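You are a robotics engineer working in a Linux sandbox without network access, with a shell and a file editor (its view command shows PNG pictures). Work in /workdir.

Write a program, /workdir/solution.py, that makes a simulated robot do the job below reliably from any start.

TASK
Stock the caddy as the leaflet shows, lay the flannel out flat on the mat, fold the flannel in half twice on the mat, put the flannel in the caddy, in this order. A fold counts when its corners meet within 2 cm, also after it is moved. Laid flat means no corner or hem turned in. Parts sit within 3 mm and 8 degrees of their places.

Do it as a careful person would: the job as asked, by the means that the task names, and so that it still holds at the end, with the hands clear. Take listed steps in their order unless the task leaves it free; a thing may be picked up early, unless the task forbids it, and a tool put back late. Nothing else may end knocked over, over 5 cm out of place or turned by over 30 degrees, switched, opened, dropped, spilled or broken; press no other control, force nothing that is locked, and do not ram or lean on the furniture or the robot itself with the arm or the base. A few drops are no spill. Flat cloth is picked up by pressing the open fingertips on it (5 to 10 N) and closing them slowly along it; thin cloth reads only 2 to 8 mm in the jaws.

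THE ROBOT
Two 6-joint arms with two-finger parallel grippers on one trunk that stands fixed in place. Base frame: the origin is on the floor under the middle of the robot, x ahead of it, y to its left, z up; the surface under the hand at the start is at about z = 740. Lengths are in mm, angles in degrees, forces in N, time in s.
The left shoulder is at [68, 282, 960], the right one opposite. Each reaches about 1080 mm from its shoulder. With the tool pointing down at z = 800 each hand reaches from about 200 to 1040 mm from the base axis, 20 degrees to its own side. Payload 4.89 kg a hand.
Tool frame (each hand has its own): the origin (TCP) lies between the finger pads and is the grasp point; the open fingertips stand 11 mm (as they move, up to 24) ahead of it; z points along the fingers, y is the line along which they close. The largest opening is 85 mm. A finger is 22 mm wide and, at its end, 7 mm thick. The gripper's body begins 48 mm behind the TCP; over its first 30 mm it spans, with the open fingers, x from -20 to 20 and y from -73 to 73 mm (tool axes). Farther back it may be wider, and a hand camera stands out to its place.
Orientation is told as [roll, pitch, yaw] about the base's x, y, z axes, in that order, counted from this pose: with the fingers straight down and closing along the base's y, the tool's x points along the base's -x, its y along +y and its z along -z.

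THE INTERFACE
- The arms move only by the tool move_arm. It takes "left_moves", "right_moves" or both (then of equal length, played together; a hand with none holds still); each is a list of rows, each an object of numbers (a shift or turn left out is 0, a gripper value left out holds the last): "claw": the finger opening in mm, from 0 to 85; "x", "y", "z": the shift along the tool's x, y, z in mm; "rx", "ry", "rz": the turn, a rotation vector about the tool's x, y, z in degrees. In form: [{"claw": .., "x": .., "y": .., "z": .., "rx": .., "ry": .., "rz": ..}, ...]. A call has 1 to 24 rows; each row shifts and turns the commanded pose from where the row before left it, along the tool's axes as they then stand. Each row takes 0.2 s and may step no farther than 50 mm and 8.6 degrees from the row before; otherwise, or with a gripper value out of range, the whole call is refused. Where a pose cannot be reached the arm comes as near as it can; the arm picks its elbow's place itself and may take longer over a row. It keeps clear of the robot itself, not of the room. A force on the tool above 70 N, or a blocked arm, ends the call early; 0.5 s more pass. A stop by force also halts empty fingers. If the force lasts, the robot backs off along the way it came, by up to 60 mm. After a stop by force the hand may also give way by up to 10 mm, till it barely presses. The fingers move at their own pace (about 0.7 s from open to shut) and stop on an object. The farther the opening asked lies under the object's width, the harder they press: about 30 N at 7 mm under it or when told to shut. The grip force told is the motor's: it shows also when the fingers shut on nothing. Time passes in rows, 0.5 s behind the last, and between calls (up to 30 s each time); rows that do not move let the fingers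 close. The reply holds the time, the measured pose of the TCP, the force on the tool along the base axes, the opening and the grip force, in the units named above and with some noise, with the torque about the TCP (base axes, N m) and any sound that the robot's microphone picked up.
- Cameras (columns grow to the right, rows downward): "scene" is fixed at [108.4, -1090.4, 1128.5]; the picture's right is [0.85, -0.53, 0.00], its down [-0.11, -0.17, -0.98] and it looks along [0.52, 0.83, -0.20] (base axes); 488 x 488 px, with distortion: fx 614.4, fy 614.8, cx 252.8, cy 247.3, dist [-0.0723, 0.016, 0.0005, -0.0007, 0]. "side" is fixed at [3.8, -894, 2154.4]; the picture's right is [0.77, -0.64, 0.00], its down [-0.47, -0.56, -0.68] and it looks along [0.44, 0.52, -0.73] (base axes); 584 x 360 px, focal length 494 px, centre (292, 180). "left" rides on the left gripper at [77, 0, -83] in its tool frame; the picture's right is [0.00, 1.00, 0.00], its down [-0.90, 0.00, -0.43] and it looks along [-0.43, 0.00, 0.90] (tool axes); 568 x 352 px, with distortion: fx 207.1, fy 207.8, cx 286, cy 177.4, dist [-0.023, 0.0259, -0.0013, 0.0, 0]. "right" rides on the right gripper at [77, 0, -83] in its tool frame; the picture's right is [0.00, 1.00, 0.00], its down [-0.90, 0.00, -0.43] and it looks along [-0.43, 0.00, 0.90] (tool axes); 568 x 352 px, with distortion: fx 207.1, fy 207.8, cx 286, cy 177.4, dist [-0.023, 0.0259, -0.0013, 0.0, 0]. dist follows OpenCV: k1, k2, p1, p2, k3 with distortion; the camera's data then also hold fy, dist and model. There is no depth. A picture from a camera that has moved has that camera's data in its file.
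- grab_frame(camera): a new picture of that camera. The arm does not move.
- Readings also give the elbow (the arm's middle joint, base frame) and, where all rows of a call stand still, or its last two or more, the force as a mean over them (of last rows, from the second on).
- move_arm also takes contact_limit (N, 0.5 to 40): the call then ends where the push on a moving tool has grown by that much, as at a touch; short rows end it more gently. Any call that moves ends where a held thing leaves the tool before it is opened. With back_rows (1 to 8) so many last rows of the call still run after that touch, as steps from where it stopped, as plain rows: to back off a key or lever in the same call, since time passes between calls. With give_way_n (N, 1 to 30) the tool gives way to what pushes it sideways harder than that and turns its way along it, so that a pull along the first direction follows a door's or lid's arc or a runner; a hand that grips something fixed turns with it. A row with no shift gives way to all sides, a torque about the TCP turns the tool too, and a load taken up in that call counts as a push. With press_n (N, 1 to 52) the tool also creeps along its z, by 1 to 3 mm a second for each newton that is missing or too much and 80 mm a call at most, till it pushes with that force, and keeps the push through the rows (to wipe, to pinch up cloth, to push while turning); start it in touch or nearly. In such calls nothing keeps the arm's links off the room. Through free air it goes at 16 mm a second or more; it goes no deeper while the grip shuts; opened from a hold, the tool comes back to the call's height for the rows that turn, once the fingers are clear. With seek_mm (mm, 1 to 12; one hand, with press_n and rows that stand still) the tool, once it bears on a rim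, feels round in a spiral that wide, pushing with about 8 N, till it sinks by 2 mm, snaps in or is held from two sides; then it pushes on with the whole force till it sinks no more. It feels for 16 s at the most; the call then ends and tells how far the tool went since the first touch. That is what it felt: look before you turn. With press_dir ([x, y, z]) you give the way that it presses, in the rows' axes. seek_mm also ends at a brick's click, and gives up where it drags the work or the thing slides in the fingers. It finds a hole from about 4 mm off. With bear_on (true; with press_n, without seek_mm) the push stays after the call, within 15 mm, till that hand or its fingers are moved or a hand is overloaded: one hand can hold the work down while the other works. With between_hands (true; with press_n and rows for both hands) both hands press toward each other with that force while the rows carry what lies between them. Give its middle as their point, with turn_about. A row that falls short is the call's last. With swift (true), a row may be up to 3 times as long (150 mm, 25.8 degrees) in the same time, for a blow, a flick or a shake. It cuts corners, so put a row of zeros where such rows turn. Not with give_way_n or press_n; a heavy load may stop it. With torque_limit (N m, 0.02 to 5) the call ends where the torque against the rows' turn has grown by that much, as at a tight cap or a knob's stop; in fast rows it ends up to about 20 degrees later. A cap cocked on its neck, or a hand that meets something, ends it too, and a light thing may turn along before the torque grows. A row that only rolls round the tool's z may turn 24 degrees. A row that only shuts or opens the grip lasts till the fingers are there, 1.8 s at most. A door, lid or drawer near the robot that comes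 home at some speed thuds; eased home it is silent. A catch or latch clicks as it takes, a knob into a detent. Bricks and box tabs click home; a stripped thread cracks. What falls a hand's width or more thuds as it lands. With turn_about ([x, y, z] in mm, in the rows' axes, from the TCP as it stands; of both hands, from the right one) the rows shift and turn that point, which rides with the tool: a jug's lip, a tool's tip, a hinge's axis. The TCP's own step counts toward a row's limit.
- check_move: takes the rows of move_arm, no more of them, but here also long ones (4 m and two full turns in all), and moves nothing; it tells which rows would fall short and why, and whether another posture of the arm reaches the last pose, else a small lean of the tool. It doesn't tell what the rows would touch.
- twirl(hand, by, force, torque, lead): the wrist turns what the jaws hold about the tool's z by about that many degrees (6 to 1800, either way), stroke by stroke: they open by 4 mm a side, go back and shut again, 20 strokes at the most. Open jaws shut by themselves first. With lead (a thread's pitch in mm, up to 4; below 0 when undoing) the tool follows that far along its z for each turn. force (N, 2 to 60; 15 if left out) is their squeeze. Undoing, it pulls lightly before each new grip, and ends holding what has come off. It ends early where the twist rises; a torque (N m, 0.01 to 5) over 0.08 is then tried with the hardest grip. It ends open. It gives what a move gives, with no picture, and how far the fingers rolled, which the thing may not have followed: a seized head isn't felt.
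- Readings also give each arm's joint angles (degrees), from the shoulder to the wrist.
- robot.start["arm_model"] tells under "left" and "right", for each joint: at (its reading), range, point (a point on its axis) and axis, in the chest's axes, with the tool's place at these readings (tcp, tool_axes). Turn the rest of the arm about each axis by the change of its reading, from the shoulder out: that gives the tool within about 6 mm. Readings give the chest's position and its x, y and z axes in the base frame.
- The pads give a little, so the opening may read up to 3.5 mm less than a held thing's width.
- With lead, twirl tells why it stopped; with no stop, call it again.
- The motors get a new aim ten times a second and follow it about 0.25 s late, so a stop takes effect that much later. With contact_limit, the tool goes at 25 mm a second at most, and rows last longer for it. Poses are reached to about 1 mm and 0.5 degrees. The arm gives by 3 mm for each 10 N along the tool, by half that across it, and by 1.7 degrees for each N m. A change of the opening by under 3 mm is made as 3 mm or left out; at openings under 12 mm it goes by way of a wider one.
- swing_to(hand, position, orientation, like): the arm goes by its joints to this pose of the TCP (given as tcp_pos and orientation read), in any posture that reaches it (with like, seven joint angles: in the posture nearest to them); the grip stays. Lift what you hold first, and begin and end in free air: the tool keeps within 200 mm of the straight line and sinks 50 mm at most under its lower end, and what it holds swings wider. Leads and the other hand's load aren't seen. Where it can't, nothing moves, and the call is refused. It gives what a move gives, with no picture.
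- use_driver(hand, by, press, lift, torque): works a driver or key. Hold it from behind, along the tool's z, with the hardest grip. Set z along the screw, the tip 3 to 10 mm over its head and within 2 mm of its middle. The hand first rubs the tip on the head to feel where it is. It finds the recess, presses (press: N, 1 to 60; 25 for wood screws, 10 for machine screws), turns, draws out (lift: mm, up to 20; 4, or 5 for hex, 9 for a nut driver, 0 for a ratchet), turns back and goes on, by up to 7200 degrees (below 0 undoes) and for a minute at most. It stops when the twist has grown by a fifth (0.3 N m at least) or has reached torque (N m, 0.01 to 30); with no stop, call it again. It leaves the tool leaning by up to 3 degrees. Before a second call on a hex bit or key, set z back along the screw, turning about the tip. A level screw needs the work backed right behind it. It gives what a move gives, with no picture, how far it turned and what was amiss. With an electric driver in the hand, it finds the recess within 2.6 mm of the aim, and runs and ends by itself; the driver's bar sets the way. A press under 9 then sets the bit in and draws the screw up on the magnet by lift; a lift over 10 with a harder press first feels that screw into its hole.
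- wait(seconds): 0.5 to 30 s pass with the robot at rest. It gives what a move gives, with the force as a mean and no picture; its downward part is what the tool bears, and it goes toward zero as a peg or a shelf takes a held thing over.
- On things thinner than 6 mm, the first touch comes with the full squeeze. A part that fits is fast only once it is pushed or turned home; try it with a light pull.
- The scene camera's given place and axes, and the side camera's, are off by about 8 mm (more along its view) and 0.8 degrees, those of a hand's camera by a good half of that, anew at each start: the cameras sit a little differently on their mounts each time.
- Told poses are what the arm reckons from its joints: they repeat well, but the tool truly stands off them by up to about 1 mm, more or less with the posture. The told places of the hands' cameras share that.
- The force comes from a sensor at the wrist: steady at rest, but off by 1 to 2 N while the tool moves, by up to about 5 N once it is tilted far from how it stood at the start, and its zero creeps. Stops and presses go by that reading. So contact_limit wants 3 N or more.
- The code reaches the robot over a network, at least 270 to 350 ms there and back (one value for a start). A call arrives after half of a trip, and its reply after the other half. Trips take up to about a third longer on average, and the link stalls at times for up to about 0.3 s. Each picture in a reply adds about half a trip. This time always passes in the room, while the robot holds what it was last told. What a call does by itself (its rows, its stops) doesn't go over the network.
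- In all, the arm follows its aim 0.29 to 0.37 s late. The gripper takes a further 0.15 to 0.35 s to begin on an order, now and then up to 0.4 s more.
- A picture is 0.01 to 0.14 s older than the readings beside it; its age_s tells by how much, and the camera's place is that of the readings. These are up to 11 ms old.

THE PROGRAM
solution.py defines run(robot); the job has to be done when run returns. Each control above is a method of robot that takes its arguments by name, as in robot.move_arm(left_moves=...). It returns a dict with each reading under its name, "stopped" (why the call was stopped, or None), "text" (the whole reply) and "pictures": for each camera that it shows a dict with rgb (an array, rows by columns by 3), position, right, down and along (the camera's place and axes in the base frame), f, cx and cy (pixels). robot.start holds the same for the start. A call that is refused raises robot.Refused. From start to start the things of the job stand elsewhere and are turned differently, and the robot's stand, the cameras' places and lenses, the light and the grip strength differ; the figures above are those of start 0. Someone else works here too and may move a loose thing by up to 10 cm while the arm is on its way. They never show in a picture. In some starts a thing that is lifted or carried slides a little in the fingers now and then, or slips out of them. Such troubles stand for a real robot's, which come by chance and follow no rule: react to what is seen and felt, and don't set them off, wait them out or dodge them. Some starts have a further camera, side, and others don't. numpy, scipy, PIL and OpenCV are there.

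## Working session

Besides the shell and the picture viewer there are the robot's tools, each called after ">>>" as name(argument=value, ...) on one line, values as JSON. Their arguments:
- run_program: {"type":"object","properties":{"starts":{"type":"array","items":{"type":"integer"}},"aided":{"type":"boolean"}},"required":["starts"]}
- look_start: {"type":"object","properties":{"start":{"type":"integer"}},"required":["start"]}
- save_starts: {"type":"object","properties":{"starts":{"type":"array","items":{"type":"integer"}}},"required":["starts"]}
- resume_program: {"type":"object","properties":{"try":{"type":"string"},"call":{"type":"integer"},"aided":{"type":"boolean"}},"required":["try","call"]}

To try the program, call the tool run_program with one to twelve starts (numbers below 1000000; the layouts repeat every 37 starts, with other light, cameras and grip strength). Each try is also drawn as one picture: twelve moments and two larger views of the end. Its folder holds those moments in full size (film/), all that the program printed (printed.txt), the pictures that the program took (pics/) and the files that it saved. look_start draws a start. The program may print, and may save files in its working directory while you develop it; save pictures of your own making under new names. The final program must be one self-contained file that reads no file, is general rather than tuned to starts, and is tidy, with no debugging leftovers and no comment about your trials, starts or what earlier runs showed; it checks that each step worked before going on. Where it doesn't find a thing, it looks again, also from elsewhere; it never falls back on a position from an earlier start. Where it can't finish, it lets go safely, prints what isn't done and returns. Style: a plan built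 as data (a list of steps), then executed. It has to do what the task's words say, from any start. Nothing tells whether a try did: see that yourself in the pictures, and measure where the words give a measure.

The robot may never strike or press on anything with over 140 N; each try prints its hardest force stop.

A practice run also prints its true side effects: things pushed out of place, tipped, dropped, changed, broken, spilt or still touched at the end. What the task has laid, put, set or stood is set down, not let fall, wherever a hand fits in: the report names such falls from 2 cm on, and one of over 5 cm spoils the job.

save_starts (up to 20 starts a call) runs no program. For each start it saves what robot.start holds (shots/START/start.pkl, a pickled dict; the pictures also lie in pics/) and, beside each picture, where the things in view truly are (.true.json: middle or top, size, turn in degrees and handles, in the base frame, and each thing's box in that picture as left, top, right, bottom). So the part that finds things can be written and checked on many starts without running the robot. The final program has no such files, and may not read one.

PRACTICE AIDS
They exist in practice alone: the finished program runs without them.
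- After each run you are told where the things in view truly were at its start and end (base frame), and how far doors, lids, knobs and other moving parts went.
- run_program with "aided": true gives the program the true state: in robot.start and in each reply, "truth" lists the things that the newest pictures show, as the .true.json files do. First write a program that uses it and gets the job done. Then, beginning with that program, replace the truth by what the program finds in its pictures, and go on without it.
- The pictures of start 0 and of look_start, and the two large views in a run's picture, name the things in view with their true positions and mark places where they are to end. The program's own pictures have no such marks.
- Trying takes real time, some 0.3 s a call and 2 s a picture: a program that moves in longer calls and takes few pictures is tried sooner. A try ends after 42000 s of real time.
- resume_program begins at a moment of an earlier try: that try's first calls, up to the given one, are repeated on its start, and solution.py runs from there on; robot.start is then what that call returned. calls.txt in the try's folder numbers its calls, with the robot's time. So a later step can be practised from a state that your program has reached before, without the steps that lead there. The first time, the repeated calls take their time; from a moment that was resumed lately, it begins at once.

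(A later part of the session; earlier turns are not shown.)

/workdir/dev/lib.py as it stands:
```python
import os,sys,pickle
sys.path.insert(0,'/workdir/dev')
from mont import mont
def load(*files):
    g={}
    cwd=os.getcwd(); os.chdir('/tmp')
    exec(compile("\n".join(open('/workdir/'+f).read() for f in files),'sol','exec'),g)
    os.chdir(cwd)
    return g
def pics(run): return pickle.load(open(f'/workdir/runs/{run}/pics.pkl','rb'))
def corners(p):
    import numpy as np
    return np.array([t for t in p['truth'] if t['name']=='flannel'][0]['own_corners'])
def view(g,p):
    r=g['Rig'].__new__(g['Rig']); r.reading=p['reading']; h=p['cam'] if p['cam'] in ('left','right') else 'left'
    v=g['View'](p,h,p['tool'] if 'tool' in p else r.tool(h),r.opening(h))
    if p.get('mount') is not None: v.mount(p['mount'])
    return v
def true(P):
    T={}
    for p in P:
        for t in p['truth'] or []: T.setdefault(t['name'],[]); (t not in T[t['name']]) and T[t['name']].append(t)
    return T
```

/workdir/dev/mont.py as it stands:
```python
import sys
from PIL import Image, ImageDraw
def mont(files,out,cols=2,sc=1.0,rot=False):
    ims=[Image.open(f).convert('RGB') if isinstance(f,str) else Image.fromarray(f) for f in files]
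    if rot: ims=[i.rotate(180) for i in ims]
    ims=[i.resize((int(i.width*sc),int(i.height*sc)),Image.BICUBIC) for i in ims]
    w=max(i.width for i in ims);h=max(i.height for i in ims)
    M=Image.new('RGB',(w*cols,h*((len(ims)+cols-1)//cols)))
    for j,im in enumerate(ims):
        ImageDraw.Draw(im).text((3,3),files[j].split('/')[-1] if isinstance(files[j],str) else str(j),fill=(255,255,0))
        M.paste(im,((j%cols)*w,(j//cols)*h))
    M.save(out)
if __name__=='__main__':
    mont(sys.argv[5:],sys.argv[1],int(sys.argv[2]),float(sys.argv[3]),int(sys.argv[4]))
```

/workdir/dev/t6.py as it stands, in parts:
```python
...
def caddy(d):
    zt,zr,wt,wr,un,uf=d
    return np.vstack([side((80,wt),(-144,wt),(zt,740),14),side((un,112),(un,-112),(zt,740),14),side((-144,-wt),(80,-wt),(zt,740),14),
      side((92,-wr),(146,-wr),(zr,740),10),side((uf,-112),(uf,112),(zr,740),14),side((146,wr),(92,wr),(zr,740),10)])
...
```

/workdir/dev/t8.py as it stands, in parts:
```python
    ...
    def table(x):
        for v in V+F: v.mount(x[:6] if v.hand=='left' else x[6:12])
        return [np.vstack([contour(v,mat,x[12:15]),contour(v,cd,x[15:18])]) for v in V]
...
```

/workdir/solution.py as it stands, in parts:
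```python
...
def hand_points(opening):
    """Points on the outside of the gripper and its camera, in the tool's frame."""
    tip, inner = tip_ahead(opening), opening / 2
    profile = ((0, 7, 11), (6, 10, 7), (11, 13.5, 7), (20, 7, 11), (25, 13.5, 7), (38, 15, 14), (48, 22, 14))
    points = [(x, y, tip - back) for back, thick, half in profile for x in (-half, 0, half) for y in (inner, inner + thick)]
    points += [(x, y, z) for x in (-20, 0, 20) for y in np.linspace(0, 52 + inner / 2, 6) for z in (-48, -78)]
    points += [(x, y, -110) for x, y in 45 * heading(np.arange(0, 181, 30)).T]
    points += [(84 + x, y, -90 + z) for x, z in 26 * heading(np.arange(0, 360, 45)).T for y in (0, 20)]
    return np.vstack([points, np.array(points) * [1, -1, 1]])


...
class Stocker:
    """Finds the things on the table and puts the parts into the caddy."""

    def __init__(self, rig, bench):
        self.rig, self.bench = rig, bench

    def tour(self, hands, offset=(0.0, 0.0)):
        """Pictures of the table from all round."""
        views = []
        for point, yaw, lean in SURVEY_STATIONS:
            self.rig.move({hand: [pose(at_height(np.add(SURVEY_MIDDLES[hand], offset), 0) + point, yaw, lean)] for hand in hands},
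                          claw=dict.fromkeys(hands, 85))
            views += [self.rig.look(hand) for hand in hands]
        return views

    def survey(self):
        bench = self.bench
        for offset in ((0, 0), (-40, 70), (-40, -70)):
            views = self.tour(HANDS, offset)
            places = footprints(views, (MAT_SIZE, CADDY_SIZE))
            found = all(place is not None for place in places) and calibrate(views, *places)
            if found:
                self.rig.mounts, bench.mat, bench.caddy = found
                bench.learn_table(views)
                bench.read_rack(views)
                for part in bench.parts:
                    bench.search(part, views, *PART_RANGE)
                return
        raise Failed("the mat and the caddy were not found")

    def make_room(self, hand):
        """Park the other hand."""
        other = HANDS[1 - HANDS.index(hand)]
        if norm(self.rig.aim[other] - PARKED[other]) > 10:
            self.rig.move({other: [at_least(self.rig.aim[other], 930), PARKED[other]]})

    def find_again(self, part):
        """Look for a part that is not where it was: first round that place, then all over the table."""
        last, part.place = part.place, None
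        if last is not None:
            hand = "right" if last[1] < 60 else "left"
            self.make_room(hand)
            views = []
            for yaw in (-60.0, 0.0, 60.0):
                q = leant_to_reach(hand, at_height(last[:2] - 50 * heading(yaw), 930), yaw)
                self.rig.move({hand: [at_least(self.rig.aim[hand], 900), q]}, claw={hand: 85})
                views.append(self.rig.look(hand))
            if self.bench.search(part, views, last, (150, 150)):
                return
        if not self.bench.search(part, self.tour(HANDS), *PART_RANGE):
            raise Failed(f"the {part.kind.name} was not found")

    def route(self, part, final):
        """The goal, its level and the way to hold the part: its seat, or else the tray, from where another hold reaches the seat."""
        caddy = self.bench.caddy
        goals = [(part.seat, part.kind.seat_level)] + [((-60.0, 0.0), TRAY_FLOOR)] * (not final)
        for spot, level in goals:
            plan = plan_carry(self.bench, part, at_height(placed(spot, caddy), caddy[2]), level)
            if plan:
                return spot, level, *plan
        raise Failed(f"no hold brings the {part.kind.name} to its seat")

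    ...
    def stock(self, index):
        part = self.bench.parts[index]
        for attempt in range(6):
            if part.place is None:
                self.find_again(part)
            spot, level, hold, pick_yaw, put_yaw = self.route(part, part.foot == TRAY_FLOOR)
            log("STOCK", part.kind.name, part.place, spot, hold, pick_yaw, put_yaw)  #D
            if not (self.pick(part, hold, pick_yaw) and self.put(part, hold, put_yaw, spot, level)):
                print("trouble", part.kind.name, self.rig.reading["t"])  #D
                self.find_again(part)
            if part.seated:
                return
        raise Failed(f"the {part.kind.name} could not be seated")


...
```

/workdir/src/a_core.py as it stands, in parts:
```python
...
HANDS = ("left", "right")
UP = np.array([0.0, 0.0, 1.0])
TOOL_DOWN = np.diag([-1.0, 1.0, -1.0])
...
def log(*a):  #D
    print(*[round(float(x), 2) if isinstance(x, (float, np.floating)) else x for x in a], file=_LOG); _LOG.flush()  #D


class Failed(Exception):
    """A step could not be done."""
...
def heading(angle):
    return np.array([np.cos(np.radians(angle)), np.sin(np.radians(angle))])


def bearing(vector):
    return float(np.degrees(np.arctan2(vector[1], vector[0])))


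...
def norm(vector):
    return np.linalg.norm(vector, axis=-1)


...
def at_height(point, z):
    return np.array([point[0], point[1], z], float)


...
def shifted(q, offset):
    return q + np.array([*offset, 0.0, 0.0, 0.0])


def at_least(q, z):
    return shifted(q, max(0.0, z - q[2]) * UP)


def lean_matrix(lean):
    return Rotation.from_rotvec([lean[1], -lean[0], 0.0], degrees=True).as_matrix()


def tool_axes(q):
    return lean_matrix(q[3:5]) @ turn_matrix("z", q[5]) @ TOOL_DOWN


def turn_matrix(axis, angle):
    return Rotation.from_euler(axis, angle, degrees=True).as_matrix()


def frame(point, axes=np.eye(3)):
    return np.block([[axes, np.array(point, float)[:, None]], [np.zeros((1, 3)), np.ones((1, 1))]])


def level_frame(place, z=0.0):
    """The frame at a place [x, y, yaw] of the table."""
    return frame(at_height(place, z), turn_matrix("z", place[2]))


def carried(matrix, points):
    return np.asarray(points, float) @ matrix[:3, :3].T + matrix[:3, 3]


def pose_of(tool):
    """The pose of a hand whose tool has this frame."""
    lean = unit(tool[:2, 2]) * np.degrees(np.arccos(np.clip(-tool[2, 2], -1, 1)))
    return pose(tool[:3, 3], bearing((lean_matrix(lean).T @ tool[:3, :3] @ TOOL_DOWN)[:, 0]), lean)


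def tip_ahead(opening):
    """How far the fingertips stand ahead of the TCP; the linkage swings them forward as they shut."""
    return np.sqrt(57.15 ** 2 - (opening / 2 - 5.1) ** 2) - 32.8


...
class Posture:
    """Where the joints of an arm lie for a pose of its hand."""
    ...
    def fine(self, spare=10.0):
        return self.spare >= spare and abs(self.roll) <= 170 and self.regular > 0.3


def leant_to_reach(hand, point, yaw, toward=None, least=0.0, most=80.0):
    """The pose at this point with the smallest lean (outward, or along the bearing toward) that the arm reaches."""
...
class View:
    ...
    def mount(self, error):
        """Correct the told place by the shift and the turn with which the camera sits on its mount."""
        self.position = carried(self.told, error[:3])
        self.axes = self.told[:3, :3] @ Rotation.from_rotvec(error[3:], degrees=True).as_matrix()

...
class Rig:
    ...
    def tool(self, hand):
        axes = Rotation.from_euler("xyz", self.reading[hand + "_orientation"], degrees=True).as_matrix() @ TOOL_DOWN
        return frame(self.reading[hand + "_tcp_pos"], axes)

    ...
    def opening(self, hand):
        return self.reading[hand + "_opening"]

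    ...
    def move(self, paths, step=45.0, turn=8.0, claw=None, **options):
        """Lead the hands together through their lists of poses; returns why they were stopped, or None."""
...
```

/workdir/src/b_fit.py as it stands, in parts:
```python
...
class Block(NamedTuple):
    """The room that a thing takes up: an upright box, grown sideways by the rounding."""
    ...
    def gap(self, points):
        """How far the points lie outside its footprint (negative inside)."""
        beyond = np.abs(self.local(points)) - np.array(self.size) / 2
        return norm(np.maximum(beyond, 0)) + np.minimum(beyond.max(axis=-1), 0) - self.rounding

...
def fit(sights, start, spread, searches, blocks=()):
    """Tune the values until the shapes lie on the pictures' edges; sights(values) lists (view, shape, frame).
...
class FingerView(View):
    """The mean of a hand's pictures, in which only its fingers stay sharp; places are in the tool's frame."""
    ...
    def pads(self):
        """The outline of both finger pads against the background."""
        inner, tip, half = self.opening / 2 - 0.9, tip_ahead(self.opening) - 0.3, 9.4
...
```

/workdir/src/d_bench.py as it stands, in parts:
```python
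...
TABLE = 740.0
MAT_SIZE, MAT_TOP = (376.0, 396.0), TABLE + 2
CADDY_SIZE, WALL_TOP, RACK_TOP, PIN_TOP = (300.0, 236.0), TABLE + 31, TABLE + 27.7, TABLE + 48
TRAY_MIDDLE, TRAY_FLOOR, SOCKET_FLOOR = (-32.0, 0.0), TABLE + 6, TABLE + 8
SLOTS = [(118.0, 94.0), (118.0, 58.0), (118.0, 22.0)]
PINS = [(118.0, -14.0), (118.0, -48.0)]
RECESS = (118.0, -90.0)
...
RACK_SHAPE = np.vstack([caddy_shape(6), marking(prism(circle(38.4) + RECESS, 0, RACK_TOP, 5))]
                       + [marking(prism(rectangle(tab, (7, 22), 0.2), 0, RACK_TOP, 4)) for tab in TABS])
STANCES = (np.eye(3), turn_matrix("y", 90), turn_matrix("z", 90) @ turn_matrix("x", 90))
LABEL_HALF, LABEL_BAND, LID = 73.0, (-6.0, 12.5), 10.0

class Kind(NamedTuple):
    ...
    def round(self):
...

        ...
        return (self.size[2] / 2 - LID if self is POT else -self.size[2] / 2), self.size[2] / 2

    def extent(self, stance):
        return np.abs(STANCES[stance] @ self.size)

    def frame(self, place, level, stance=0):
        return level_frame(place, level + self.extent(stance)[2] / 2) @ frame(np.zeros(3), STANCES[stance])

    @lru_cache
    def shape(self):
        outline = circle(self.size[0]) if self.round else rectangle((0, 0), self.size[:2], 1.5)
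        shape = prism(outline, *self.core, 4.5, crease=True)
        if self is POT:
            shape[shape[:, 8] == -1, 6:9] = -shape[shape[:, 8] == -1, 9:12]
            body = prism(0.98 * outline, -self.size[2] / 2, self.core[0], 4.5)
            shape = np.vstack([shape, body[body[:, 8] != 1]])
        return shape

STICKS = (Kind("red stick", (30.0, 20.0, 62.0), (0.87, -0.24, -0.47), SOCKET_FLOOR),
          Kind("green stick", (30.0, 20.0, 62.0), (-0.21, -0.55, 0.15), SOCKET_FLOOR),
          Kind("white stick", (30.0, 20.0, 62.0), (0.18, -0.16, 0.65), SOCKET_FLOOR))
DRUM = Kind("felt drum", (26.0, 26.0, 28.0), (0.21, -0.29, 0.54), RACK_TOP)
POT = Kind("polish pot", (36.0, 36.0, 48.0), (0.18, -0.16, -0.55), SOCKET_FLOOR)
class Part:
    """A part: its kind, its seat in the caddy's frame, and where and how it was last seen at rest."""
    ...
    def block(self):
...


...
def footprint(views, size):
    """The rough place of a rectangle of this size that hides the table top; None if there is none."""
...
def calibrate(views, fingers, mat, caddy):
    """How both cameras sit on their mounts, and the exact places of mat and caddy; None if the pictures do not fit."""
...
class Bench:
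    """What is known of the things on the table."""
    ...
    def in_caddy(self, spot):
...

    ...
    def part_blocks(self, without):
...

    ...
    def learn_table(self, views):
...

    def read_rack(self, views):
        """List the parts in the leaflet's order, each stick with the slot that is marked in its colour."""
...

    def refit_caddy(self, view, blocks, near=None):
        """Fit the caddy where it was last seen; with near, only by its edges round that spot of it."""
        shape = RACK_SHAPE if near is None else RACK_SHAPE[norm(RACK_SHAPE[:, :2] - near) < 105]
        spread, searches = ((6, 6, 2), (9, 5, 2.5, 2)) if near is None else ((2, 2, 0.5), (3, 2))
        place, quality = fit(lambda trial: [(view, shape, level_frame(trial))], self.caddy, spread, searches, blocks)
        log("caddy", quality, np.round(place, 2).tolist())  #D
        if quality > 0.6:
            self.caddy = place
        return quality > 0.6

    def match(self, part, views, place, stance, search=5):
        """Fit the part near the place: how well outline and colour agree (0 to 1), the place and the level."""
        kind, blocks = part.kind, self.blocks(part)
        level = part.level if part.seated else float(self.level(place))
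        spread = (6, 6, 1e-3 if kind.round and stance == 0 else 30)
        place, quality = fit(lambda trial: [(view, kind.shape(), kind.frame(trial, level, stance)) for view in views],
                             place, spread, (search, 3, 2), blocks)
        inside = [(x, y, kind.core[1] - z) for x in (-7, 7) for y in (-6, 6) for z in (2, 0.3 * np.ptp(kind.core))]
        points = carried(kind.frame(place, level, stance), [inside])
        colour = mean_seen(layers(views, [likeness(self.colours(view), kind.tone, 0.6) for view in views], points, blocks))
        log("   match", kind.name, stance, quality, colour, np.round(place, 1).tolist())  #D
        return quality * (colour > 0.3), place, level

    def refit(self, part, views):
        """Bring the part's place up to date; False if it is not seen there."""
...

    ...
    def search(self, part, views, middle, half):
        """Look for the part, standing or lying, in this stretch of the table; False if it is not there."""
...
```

View /workdir/v/a.png

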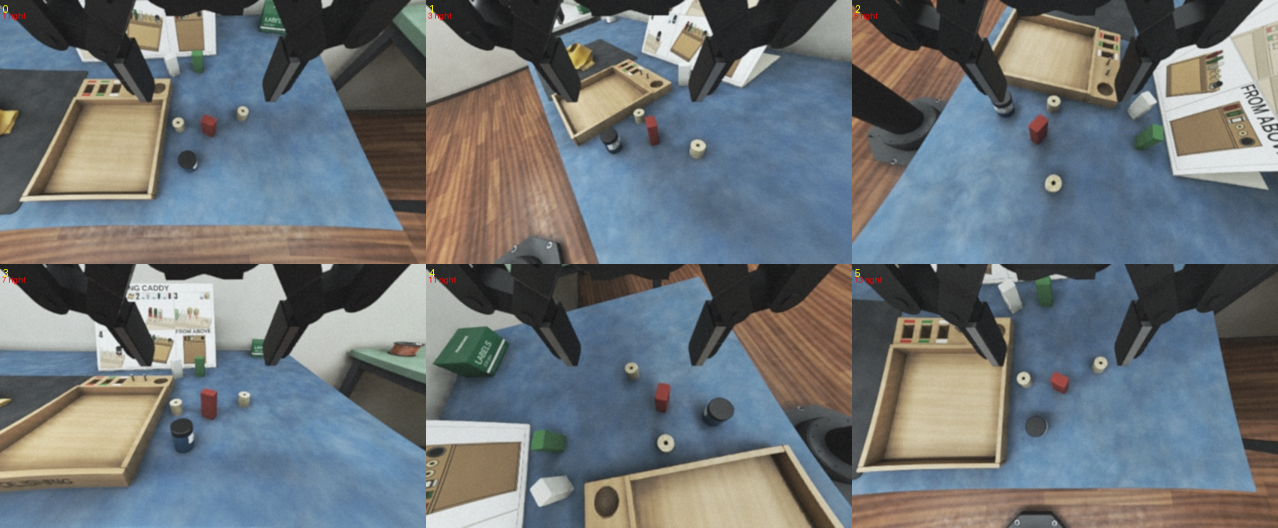

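```bash
cd /workdir && cat > src/e_stock.py <<'E'


# ---------------------------------------------------------------- planning grasps

JAW_PLAY, RELEASE_PLAY = 12.0, 4.0
TILTS = (0, 8, 16, 24, 32, 45, 58, 90)
REGRASP_SPOT = (-50.0, 0.0)


class Hold(NamedTuple):
    """How a hand holds a part: the tool's frame in the part's frame, and the width between the pads."""
    hand: str
    grip: np.ndarray
    width: float

    def pose(self, part_frame):
        return pose_of(part_frame @ self.grip)


class Goal(NamedTuple):
    """Where a part is to be set down: a spot of the caddy, the level of its foot, its stance and the rim it has to pass."""
    spot: tuple
    level: float
    stance: int
    rim: float

    def place(self, bench):
        return bench.in_caddy(self.spot) + [0, 0, 180 * (self.stance > 0)]


@lru_cache
def hand_points(width, play):
    """Points on the outside of the gripper and its camera, in the tool's frame."""
    tip, inner = tip_ahead(width), (width + play) / 2
    profile = ((0, 7, 11), (6, 10, 7), (11, 13.5, 7), (20, 7, 11), (25, 13.5, 7), (38, 15, 14), (48, 22, 14))
    points = [(x, y, tip - back) for back, thick, half in profile for x in (-half, 0, half) for y in (inner, inner + thick)]
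    points += [(x, y, z) for x in (-20, 0, 20) for y in np.linspace(0, 52 + inner / 2, 6) for z in (-48, -78)]
    points += [(x, y, -110) for x, y in 45 * heading(np.arange(0, 181, 30)).T]
    points += [(84 + x, y, -90 + z) for x, z in 26 * heading(np.arange(0, 360, 45)).T for y in (0, 20)]
    return np.vstack([points, np.array(points) * [1, -1, 1]])


def clearance(points, blocks):
    return min([points[:, 2].min() - TABLE] + [np.maximum(block.gap(points), points[:, 2] - block.top).min() for block in blocks])


def grips(kind):
    """The ways to grip a part, best first, apart from its symmetry: merit, the tool's frame in the part's, width."""
    found = []
    for tilt, sign, side in itertools.product(TILTS, (1, -1), range(2 - kind.round)):
        for depth in ((19.0, 14.0, 9.0) if tilt < 90 else (kind.size[2] / 2,)) * (tilt > 0 or sign > 0):
            axes, width = turn_matrix("z", 90 * side) @ lean_matrix((sign * tilt, 0)) @ TOOL_DOWN, kind.size[1 - side]
            past_axis = 6.0 * (kind.round or tilt == 90) * at_height(axes[:2, 2], 0)
            tips = (kind.size[2] / 2 - depth) * UP + past_axis
            found.append((0.6 * min(depth, 19) - 0.35 * min(tilt, 45), frame(tips - tip_ahead(width) * axes[:, 2], axes), width))
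    return sorted(found, key=lambda item: -item[0])


def symmetries(kind):
    """The turns after which a part looks the same, but for the pot's label."""
    flips = (0,) if kind is POT else (0, 180)
    spins = np.arange(0, 360, 10 if kind.round else 180)
    return [frame(np.zeros(3), turn_matrix("z", spin) @ turn_matrix("x", flip)) for flip in flips for spin in spins]


def pose_merit(hand, tool, width, play, blocks):
    """How good it is to have the tool there; minus infinity if it cannot be."""
    if abs(tool[2, 1]) > 0.05 or tool[2, 2] > -0.5:
        return -np.inf
    q = pose_of(tool)
    postures = [Posture(hand, shifted(q, rise * UP)) for rise in (0, 100)]
    if abs(q[5]) > 135 or postures[0].wrist[0] > 950 or not all(posture.fine(12) for posture in postures):
        return -np.inf
    room = clearance(carried(tool, hand_points(width, play)), blocks)
    if room < -1.5:
        return -np.inf
    return 3 * min(room, 6) + 0.2 * min(room, 20) - 15 * (room < 0) - abs(q[5]) / 45


def plan_carry(bench, part, goal):
    """The best hold that suits both the part's place and the goal, and the part's frame at the goal in the caddy's frame."""
    blocks = bench.blocks(part) + [Block(bench.caddy, CADDY_SIZE, TRAY_FLOOR), Block(bench.mat, MAT_SIZE, MAT_TOP)]
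    end, turns = part.kind.frame(goal.place(bench), goal.level, goal.stance), symmetries(part.kind)
    label_turned = (1 - np.eye(len(turns))) * 12 * (part.kind is POT and part.stance == 0)
    best = (-np.inf, None)
    for (bonus, grip, width), hand in itertools.product(grips(part.kind), HANDS[::-1]):
        if bonus + 44 > best[0]:
            picks, puts = ([pose_merit(hand, own @ turn @ grip, width, play, blocks) for turn in turns]
                           for own, play in ((part.frame, JAW_PLAY), (end, RELEASE_PLAY)))
            merits = np.add.outer(picks, puts) + bonus - label_turned
            if merits.max() > best[0]:
                pick, put = (turns[k] for k in np.unravel_index(merits.argmax(), merits.shape))
                best = (merits.max(), (Hold(hand, pick @ grip, width), np.linalg.inv(level_frame(bench.caddy)) @ end @ put @ pick.T))
    return best[1]


def plan_route(bench, part):
    """The next goal of a part, with its plan: the seat, or else the tray, from where a new hold brings it further."""
    goals = [Goal(part.seat, part.kind.seat_level, 0, PIN_TOP if part.kind is DRUM else RACK_TOP),
             Goal(REGRASP_SPOT, TRAY_FLOOR, 0, TRAY_FLOOR)]
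    if part.stance:
        goals.append(Goal(REGRASP_SPOT, TRAY_FLOOR, part.stance, TRAY_FLOOR))
    for goal in goals:
        plan = plan_carry(bench, part, goal)
        if plan:
            return goal, *plan
    raise Failed(f"no hold brings the {part.kind.name} to its seat")


def cruise_height(bench, part, hold, start, end):
    """The least height of the TCP at which hand and part pass clear of everything between the two poses."""
    points = np.vstack([hand_points(hold.width, 0.0), carried(np.linalg.inv(hold.grip), part.kind.shape()[:, :3])])
    way = [start + share * (end - start) for share in np.linspace(0, 1, 25)]
    swept, blocks = np.vstack([at_height(q, 0) + points @ tool_axes(q).T for q in way]), bench.blocks(part)
    tops = np.max([np.where(block.gap(swept) < 12, block.top, TRAY_FLOOR) for block in blocks], axis=0)
    return max((tops - swept[:, 2]).max() + 12, end[2])


# ---------------------------------------------------------------- stocking

PARKED = {"left": pose((640, 480, 1000)), "right": pose((640, -420, 1000))}
SURVEY_MIDDLES = {"left": (730.0, 250.0), "right": (730.0, -170.0)}
SURVEY_STATIONS = (((0, 0, 1000), 0, (0, 0)), ((20, -90, 960), 55, (0, 18)), ((110, -30, 940), 100, (8, 0)), ((-70, 0, 930), 0, (32, 0)),
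                   ((20, 90, 960), -55, (0, -18)), ((110, 30, 940), -100, (8, 0)), ((60, 0, 960), 0, (-15, 0)))
PART_RANGE = ((830.0, -150.0), (290.0, 480.0))


class Mishap(Exception):
    """A part is not where it was thought to be."""


class Stocker:
    """Finds the things on the table and puts the parts into the caddy."""

    def __init__(self, rig, bench):
        self.rig, self.bench = rig, bench

    def tour(self, offset=(0.0, 0.0)):
        """Pictures of the table from all round."""
        views = []
        self.rig.move({hand: [at_least(self.rig.aim[hand], 930)] for hand in HANDS}, claw=dict.fromkeys(HANDS, 85))
        for point, yaw, lean in SURVEY_STATIONS:
            self.rig.move({hand: [pose(at_height(np.add(SURVEY_MIDDLES[hand], offset), 0) + point, yaw, lean)] for hand in HANDS})
            views += [self.rig.look(hand) for hand in HANDS]
        return views

    def survey(self):
        """Calibrate the cameras, and find mat, caddy and parts."""
        rig, bench = self.rig, self.bench
        for offset in ((0, 0), (-40, 70), (-40, -70)):
            views = self.tour(offset)
            fingers = [FingerView([view for view in views if view.hand == hand]) for hand in HANDS]
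            places = [footprint(views, size) for size in (MAT_SIZE, CADDY_SIZE)]
            found = all(place is not None for place in places) and calibrate(views, fingers, *places)
            if found:
                rig.mounts, bench.mat, bench.caddy = found
                rig.eyes = {view.hand: view.told for view in fingers}
                for view in views:
                    view.mount(rig.mounts[view.hand])
                bench.learn_table(views)
                bench.read_rack(views)
                for part in bench.parts:
                    bench.search(part, views, *PART_RANGE)
                return
        raise Failed("the mat and the caddy were not found")

    def make_room(self, hand):
        """Park the other hand."""
        other = HANDS[1 - HANDS.index(hand)]
        if norm(self.rig.aim[other] - PARKED[other]) > 10:
            self.rig.move({other: [at_least(self.rig.aim[other], 930), PARKED[other]]})

    def look_round(self, spot):
        """Three pictures of a spot of the table, from different sides."""
        hand, views = "right" if spot[1] < 60 else "left", []
        self.make_room(hand)
        for yaw in (-60.0, 0.0, 60.0):
            q = leant_to_reach(hand, at_height(spot[:2] - 50 * heading(yaw), 920), yaw)
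            self.rig.move({hand: [at_least(self.rig.aim[hand], 900), q]}, claw={hand: 85})
            views.append(self.rig.look(hand))
        return views

    def find_caddy(self, views):
        """Bring the caddy's place up to date, also if it has been moved."""
        bench = self.bench
        if not bench.refit_caddy(views, bench.part_blocks(None)):
            views = self.tour()
            place = footprint(views, CADDY_SIZE)
            if place is None or not bench.refit_caddy(views, [], place):
                raise Failed("the caddy was not found")

    def find_part(self, part):
        """Look for a part that is not where it was: first round that place, then all over the table."""
        last, part.place, part.seated = part.place, None, False
        if last is not None and self.bench.search(part, self.look_round(last), last, (170, 170)):
            return
        views = self.tour()
        self.find_caddy(views)
        if not self.bench.search(part, views, *PART_RANGE):
            raise Failed(f"the {part.kind.name} was not found")

    def holds(self, hold):
        return -4.5 < self.rig.opening(hold.hand) - hold.width < 2.5

    def release(self, hand, opening):
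        self.rig.grip({hand: [opening]})
        self.rig.move({hand: [shifted(self.rig.aim[hand], 12 * UP), at_least(self.rig.aim[hand], 870)]})

    def pick(self, part, hold):
        """Take the part; returns the hold as the camera measures it."""
        rig, bench, hand, views = self.rig, self.bench, hold.hand, []
        self.make_room(hand)
        for rise, least in ((95, 880), (42, 838)):
            seen, over = part.place, at_least(shifted(hold.pose(part.frame), rise * UP), least)
            rig.move({hand: [over] if views else [at_least(rig.aim[hand], least), over]}, claw={hand: 85})
            views.append(rig.look(hand))
            if not bench.refit(part, views) or norm(part.place[:2] - seen[:2]) > 8:
                raise Mishap
        q = hold.pose(part.frame)
        rig.grip({hand: [hold.width + JAW_PLAY]})
        rig.move({hand: [shifted(q, min(27.0, part.block.top - part.level) * UP)]})
        blocked = rig.move({hand: [q]}, contact_limit=5.0)
        if not blocked:
            rig.grip({hand: [0]})
        if blocked or not self.holds(hold):
            self.release(hand, hold.width + JAW_PLAY)
            raise Mishap
        view = rig.look(hand)
        return hold._replace(grip=bench.refit_held(part, view, np.linalg.inv(part.frame) @ view.tool, (1.0, 1.0, 0.3, 0.3, 0.3, 3.0)))

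    def carry(self, part, hold, path, **options):
        """Move the held part, and make sure that it is still there."""
        stopped = self.rig.move({hold.hand: path}, **options)
        if not self.holds(hold):
            part.place = self.rig.aim[hold.hand][:3].copy()
            self.release(hold.hand, hold.width + JAW_PLAY)
            raise Mishap
        return stopped

    def put(self, part, hold, goal, end):
        """Carry the held part to the goal, where its frame in the caddy's is to be end, and set it down."""
        rig, bench, hand = self.rig, self.bench, hold.hand

        def aim(rise):
            return shifted(hold.pose(level_frame(bench.caddy) @ end), rise * UP)

        def look(near=None):
            view = rig.look(hand)
            blocks = bench.part_blocks(part) + [part.kind.block_round(view.tool @ np.linalg.inv(hold.grip))]
            return view, bench.refit_caddy([view], blocks, near=near)

        entry = goal.rim - goal.level + 5
        height = cruise_height(bench, part, hold, rig.aim[hand], aim(entry))
        self.carry(part, hold, [at_least(rig.aim[hand], height), at_least(aim(0), height)], step=40)
        if not look()[1]:
            log("CADDY LOST")  #D
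        self.carry(part, hold, [at_least(aim(0), height), aim(entry)], step=30)
        for attempt in range(3):
            view, _ = look(goal.spot)
            hold = hold._replace(grip=bench.refit_held(part, view, hold.grip, (1.0, 0.5, 3.0, 0.3, 2.0, 0.3)))
            log("   off", np.round(rig.aim[hand] - aim(entry), 2).tolist())  #D
            self.carry(part, hold, [aim(entry), aim(-3)], contact_limit=4.0)
            for radius in (1.2, 2.5):
                short = rig.pose(hand)[2] - aim(0)[2]
                log("SHORT", short)  #D
                if short < 4:
                    break
                start = rig.aim[hand]
                ring = [shifted(start, at_height(radius * heading(angle), 0)) for angle in range(0, 361, 45)] + [start]
                self.carry(part, hold, ring, press_n=5.0, press_dir=(-tool_axes(start)[2]).tolist())
            if rig.pose(hand)[2] - aim(0)[2] < 4:
                break
            self.carry(part, hold, [at_least(rig.aim[hand], aim(entry)[2]), aim(entry)])
        rig.look(hand)  #D
        self.release(hand, hold.width + RELEASE_PLAY)
        part.place, part.level, part.stance, part.seated = goal.place(bench), goal.level, goal.stance, goal.spot == part.seat
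        rig.grip({hand: [85]})
        if not bench.refit(part, [rig.look(hand)]):
            log("NOT SEEN")  #D
        log("check", part.place[:2] - goal.place(bench)[:2])  #D

    def stock(self, index):
        """Seat one part."""
        part = self.bench.parts[index]
        lost = part.place is None
        for attempt in range(8):
            if lost:
                self.find_part(part)
            goal, hold, end = plan_route(self.bench, part)
            log("STOCK", part.kind.name, part.place, part.stance, goal, hold.hand, hold.pose(part.frame), hold.pose(level_frame(self.bench.caddy) @ end))  #D
            try:
                self.put(part, self.pick(part, hold), goal, end)
                lost = False
            except Mishap:
                print("mishap", part.kind.name, self.rig.reading["t"])  #D
                lost = True
            if part.seated:
                return
        raise Failed(f"the {part.kind.name} could not be seated")
E
python - <<'E'
import re
p='/workdir/src/d_bench.py'; s=open(p).read()
old=s[s.index('    def refit_caddy(self, view'):s.index('    def match(self')]
new='''    def refit_caddy(self, views, blocks, guess=None, near=None):
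        """Fit the caddy where it was last seen, or at the guess; with near, only by its edges round that spot of it."""
        shape = RACK_SHAPE if near is None else RACK_SHAPE[norm(RACK_SHAPE[:, :2] - near) < 105]
        spread, searches = ((6, 6, 2), (9, 5, 2.5, 2)) if near is None else ((2, 2, 0.5), (3, 2))
        place, quality = fit(lambda trial: [(view, shape, level_frame(trial)) for view in views],
                             self.caddy if guess is None else guess, spread, searches, blocks)
        log("caddy", quality, np.round(place, 2).tolist())  #D
        if quality > 0.6:
            self.caddy = place
            for part in self.parts:
                if part.seated:
                    part.place = self.in_caddy(part.seat)
        return quality > 0.6

    def refit_held(self, part, view, grip, spread):
        """The tool's frame in that of the held part, which may be shifted and turned by the spread (tool axes) from the grip."""
        def inside(trial):
            return frame(trial[:3], Rotation.from_rotvec(trial[3:], degrees=True).as_matrix()) @ np.linalg.inv(grip)

        change, quality = fit(lambda trial: [(view, part.kind.shape(), view.tool @ inside(trial))], np.zeros(6), spread, (5, 3, 2), self.blocks(part))
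        log("   held", quality, np.round(change, 2).tolist())  #D
        return np.linalg.inv(inside(change)) if quality > 0.55 else grip

'''
s=s.replace(old,new)
s=s.replace('''    @lru_cache
    def shape(self):''','''    def block_round(self, own):
        """The upright box round a part that has this frame."""
        yaw = bearing(own[:, np.argmin(np.abs(own[2, :3]))])
        size = np.abs(turn_matrix("z", -yaw) @ own[:3, :3]) @ self.size
        return Block(at_height(own[:, 3], yaw), size[:2], own[2, 3] + size[2] / 2, 1.0, own[2, 3] - size[2] / 2)

    @lru_cache
    def shape(self):''')
s=s.replace("LABEL_HALF, LABEL_BAND, LID = 73.0, (-6.0, 12.5), 10.0","LABEL_HALF, LID = 73.0, 10.0")
open(p,'w').write(s)
E
cat > dev/t11.py <<'E'
from lib import *
g=load('src/a_core.py','src/b_fit.py','src/d_bench.py','src/e_stock.py'); globals().update(g)
import time,json,glob
lying=len(sys.argv)>1
rng=np.random.default_rng(0)
for s in range(27):
    T={}
    for f in glob.glob(f'../shots/{s}/pics/*.true.json'):
        for t in json.load(open(f))['things']: T[(t['name'],tuple(t.get('centre',t.get('top'))))]=t
    T=list(T.values()); B=Bench()
    B.caddy=at_height(np.array([t for t in T if t['name']=='caddy'][0]['top'])+[32,0,0],0); B.mat=B.caddy+[20,345,0]
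    B.parts=[Part(k,sl) for k,sl in zip(STICKS,SLOTS)]+[Part(DRUM,p) for p in PINS]+[Part(POT,RECESS)]
    for p in B.parts:
        t=[t for t in T if t['name'][:3]==p.kind.name[:3] and 'caddy' not in t['name']][0]; T.remove(t); p.place=at_height(t['centre'],t['yaw']+90)
    t0=time.time(); out=[]
    for p in B.parts:
        txt=''
        if lying: p.stance=int(rng.integers(1,2 if p.kind.round else 3)); p.place[2]=rng.uniform(-180,180)
        for k in range(4):
            try: goal,hold,end=plan_route(B,p)
            except Failed: txt+='NONE'; break
            a,b=hold.pose(p.frame),hold.pose(level_frame(B.caddy)@end)
            txt+=f"{hold.hand[0]}t{norm(a[3:5]):.0f}/{norm(b[3:5]):.0f} {a[5]:.0f}>{b[5]:.0f}"
            p.place,p.level,p.stance=goal.place(B),goal.level,goal.stance
            if goal.spot==p.seat:
                if p.kind is POT: txt+=f" lab{bearing(end[:,0]):.0f}"
                break
            txt+=' >> '
        p.place,p.level,p.stance=B.in_caddy(p.seat),p.kind.seat_level,0; out.append(txt)
    print(s,B.caddy[:2],' | '.join(out),round(time.time()-t0),flush=True)
E
cd dev && (python t11.py > /tmp/o1 2>&1 & python t11.py 1 > /tmp/o2 2>&1; wait); cat /tmp/o1 /tmp/o2
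```

```text
0 [763. -40.] rt16/16 25>0 | lt16/16 -72>-90 | rt16/16 -30>90 | rt8/8 -3>70 | rt0/0 -3>70 | rt0/0 9>-130 lab-0 2
1 [813. -40.] rt45/45 -50>0 | rt45/45 -125>-90 | rt45/45 -75>-90 | rt16/16 0>70 | rt16/16 53>70 | rt8/8 -54>60 lab-0 3
2 [763. -40.] rt16/16 31>0 | rt24/24 17>90 | rt16/16 -51>90 | rt8/8 41>70 | rt0/0 -43>-70 | rt0/0 76>-80 lab0 2
3 [ 763. -140.] rt8/8 70>0 | rt0/0 53>90 | rt8/8 60>90 | rt8/8 2>70 | rt0/0 3>70 | rt0/0 14>-130 lab-0 2
4 [763. -40.] rt16/16 54>0 | rt24/24 2>90 | rt16/16 -26>-90 | rt8/8 -5>70 | rt0/0 -2>-70 | rt0/0 -73>50 lab-0 1
5 [763. -40.] rt16/16 -66>0 | rt24/24 -56>90 | rt16/16 -13>90 | rt8/8 -2>70 | rt16/16 -0>70 | rt0/0 3>-60 lab0 2
6 [763.  10.] rt24/24 19>0 | lt8/8 -54>-90 | rt24/24 -64>90 | rt8/8 -1>70 | rt24/24 -0>80 | rt0/0 11>-130 lab-0 3
7 [763.  10.] rt24/24 -32>0 | lt8/8 -76>-90 | rt24/24 -43>90 | rt8/8 2>70 | rt8/8 -5>70 | rt8/8 28>100 lab0 3
8 [813.  60.] lt16/16 10>0 | lt24/24 69>90 | rt32/32 4>0 | rt32/32 -1>70 | rt24/24 -0>70 | rt16/16 50>50 lab-0 4
9 [ 763. -140.] rt8/8 -56>0 | rt0/0 -52>90 | rt8/8 38>90 | rt0/0 2>-70 | rt0/0 1>-70 | rt0/0 -49>50 lab-0 1
10 [763. -40.] rt16/16 -4>0 | rt24/24 -59>90 | rt16/16 -59>90 | rt8/8 3>70 | rt0/0 4>70 | rt0/0 -53>50 lab-0 2
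11 [ 763. -140.] rt8/8 -7>0 | rt0/0 -82>90 | rt0/0 16>90 | rt0/0 3>70 | rt0/0 -4>70 | rt0/0 -125>50 lab-0 2
12 [ 763. -140.] rt8/8 -83>0 | rt0/0 -22>90 | rt0/0 62>90 | rt0/0 -4>70 | rt0/0 -3>70 | rt0/0 -29>60 lab-0 2
13 [813. -90.] rt24/24 30>0 | rt45/45 11>90 | rt32/32 -45>90 | rt16/16 -2>70 | rt8/8 57>70 | rt8/8 -43>60 lab-0 3
14 [763.  60.] lt16/16 -61>90 | rt45/45 -7>90 | lt24/24 1>-90 | lt8/8 -2>-90 | lt24/24 4>-90 | rt8/8 -57>-90 lab0 3
15 [813.  60.] lt16/16 -27>-90 | rt32/32 -4>90 >> lt24/24 90>-90 | rt32/32 36>90 >> lt32/32 90>-90 | rt32/32 49>70 | rt24/24 -3>70 | rt16/16 -18>-130 lab-0 5
16 [ 763. -140.] rt8/8 55>0 | rt0/0 61>90 | rt0/0 -69>90 | rt0/0 -4>70 | rt0/0 -4>70 | rt0/0 7>-130 lab-0 1
17 [763.  10.] rt24/24 43>0 | rt32/32 -7>90 | rt24/24 -4>90 | rt8/8 4>70 | rt8/8 -0>70 | rt0/0 -9>50 lab-0 2
18 [763. -90.] rt8/8 -13>0 | rt16/16 13>90 | rt8/8 -71>90 | rt16/16 -4>70 | rt0/0 -1>-70 | rt16/16 -4>100 lab-70 3
19 [ 763. -140.] rt8/8 -74>0 | rt0/0 85>90 | rt0/0 -79>90 | rt0/0 -3>70 | rt0/0 2>-70 | rt0/0 7>-120 lab-0 1
20 [ 763. -140.] rt8/8 -12>0 | rt0/0 -30>90 | rt0/0 -36>90 | rt0/0 5>-70 | rt0/0 -61>-70 | rt0/0 -90>50 lab-0 1
21 [763.  60.] lt24/24 -23>0 | lt0/0 -47>90 | lt16/16 59>90 | rt16/16 -4>70 | rt16/16 -3>70 | rt8/8 5>-90 lab0 3
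22 [763.  10.] rt24/24 59>0 | rt32/32 54>90 | rt24/24 63>90 | rt8/8 1>70 | rt8/8 -4>70 | rt8/8 45>110 lab0 2
23 [763. -40.] lt8/8 -77>0 | lt16/16 -86>-90 | rt16/16 -2>90 | rt8/8 -3>70 | rt0/0 2>-70 | rt0/0 -9>-50 lab0 2
24 [813.  10.] rt45/45 88>0 | rt16/16 17>90 >> lt32/32 -90>-90 | rt24/24 4>90 >> rt58/58 -90>-90 | rt24/24 2>70 | rt24/24 -3>80 | rt16/16 -95>50 lab-0 5
25 [813. -90.] rt24/24 -33>0 | rt45/45 13>90 | rt32/32 -25>90 | rt16/16 2>70 | rt8/8 -5>70 | rt8/8 -39>-50 lab0 3
26 [ 763. -140.] rt8/8 79>0 | rt0/0 24>90 | rt0/0 83>90 | rt0/0 -4>70 | rt0/0 -3>70 | rt0/0 -130>50 lab-0 1
0 [763. -40.] NONE | rt32/58 15>-90 | rt58/32 113>0 | rt58/32 -31>80 | rt32/58 38>80 | rt45/45 83>50 lab50 3
1 [813. -40.] rt45/45 16>-0 >> rt32/32 -0>-0 >> rt32/32 -0>-0 >> rt32/32 -0>-0 >>  | rt32/58 -66>-90 | rt32/58 1>-90 | rt58/32 129>80 | rt32/58 12>-90 | rt58/32 83>50 lab50 4
2 [763. -40.] rt32/58 -49>-90 | rt32/58 15>0 | rt32/58 -28>0 | rt32/58 10>-90 | rt32/58 45>-80 | rt0/0 -119>-0 >> rt45/45 -0>-70 lab110 6
3 [ 763. -140.] rt58/32 -127>0 | rt32/32 -42>-0 >> rt32/58 0>-0 | rt32/58 -1>-90 | rt32/58 -7>-90 | rt32/58 67>80 | rt58/32 54>50 lab50 4
4 [763. -40.] rt32/58 -40>-90 | rt0/0 49>-0 >> rt32/58 -0>-90 | rt32/58 9>-90 | NONE | rt32/58 -5>80 | rt32/58 -40>-80 lab100 5
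5 [763. -40.] rt32/58 -24>-90 | rt32/58 26>-90 | NONE | rt32/58 34>-90 | NONE | rt45/45 -39>50 lab50 5
6 [763.  10.] rt58/32 -98>0 | rt32/58 44>-90 | rt32/58 120>0 | rt58/32 103>80 | NONE | rt32/58 -44>-80 lab100 5
7 [763.  10.] rt32/32 21>-0 >> rt32/32 -0>-0 >> rt32/32 -0>-0 >> rt32/32 -0>-0 >>  | rt32/58 54>-90 | rt32/32 -18>-0 >> rt32/32 -0>-0 >> rt32/32 -0>-0 >> rt32/32 -0>-0 >>  | rt58/32 -73>80 | rt58/32 -97>80 | rt45/45 19>-80 lab100 6
8 [813.  60.] rt45/45 -109>90 >> lt8/8 0>0 | rt32/58 33>-0 | lt32/58 -72>90 | rt32/58 62>-90 | rt58/32 -108>80 | rt45/45 -21>-120 lab60 3
9 [ 763. -140.] rt45/45 131>90 | rt32/58 46>-90 | rt32/32 -26>-0 >> rt32/58 0>-0 | rt32/58 -21>-90 | rt58/32 -16>80 | NONE 5
10 [763. -40.] rt32/32 43>-0 >> rt32/32 -0>-0 >> rt32/32 -0>-0 >> rt32/32 -0>-0 >>  | rt0/0 -2>0 >> rt32/32 -0>-0 >> rt32/32 -0>-0 >> rt32/32 -0>-0 >>  | rt32/58 -14>-90 | rt58/32 -87>80 | rt32/58 -1>80 | rt45/45 11>50 lab50 6
11 [ 763. -140.] rt32/58 103>-90 | rt58/32 -96>0 | rt58/32 -104>0 | rt32/58 -24>90 | rt32/58 41>80 | rt0/0 -98>-0 >> rt45/45 -0>-70 lab110 5
12 [ 763. -140.] rt32/58 -12>-90 | rt32/58 5>-90 | rt58/32 -7>0 | rt32/58 -15>-90 | rt58/32 -126>80 | NONE 4
13 [813. -90.] rt32/58 -40>-90 | rt0/0 -7>0 >> rt32/32 -0>-0 >> rt32/32 -0>-0 >> rt32/32 -0>-0 >>  | rt32/58 84>-90 | rt58/32 -71>80 | rt32/58 -28>60 | rt58/32 -84>50 lab50 4
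14 [763.  60.] rt32/58 -21>0 >> lt0/0 0>0 | rt32/58 -25>-90 | rt32/58 84>-90 | rt32/58 41>90 | rt32/58 10>-80 | rt58/32 79>50 lab50 3
15 [813.  60.] rt32/32 6>-0 >> rt32/32 -0>-0 >> rt32/32 -0>-0 >> rt32/32 -0>-0 >>  | rt32/32 5>-0 >> rt32/32 -0>-0 >> rt32/32 -0>-0 >> rt32/32 -0>-0 >>  | lt45/45 -26>90 | rt32/58 24>-90 | rt58/32 123>80 | rt45/45 24>-120 lab60 5
16 [ 763. -140.] rt32/58 -25>-90 | rt58/32 -12>0 | rt32/58 -87>0 | rt32/58 87>90 | rt58/32 -40>80 | rt58/32 -99>50 lab50 3
17 [763.  10.] rt32/58 45>-90 | NONE | rt32/32 19>-0 >> rt32/32 -0>-0 >> rt32/32 -0>-0 >> rt32/32 -0>-0 >>  | rt58/32 111>80 | rt32/58 22>80 | rt58/32 -76>50 lab50 4
18 [763. -90.] rt58/32 -65>0 | rt58/32 46>0 | rt32/58 -47>-90 | rt32/58 19>-90 | rt32/58 34>-80 | rt32/58 125>50 lab50 3
19 [ 763. -140.] rt0/0 52>-0 >> rt32/58 -0>-90 | rt0/0 -32>-0 >> rt32/58 -0>-90 | rt32/58 16>-0 | rt58/32 -64>80 | rt58/32 -30>80 | rt58/32 119>50 lab50 4
20 [ 763. -140.] rt45/45 -49>0 | rt58/32 28>0 | rt58/32 -81>0 | rt58/32 73>80 | NONE | rt58/32 -134>50 lab50 4
21 [763.  60.] lt32/58 -49>90 | rt32/58 -43>0 | rt32/58 -25>0 | rt32/58 -4>-90 | rt32/58 -8>-80 | rt58/32 99>50 lab50 3
22 [763.  10.] lt58/32 97>0 | rt32/58 -49>-0 | rt32/58 4>-90 | rt58/32 -56>80 | rt32/58 -2>80 | NONE 4
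23 [763. -40.] rt32/58 66>-90 | rt58/32 -68>0 | rt32/58 60>-90 | rt58/32 -15>80 | rt58/32 -27>80 | rt32/58 89>50 lab50 3
24 [813.  10.] rt32/58 89>-90 >> lt8/8 0>0 | rt32/58 51>-90 | NONE | rt58/32 60>80 | rt32/58 -38>80 | rt45/45 -32>-120 lab60 3
25 [813. -90.] rt32/58 22>-90 | rt32/58 -110>-90 | rt32/58 9>-90 | rt32/58 8>-90 | rt32/58 32>80 | rt45/45 -7>-120 lab60 2
26 [ 763. -140.] rt0/0 2>0 >> rt32/58 0>-0 >> rt8/8 0>0 | rt32/58 98>-90 | rt32/58 32>-90 | rt58/32 115>80 | rt58/32 68>80 | rt45/45 62>50 lab50 4
```

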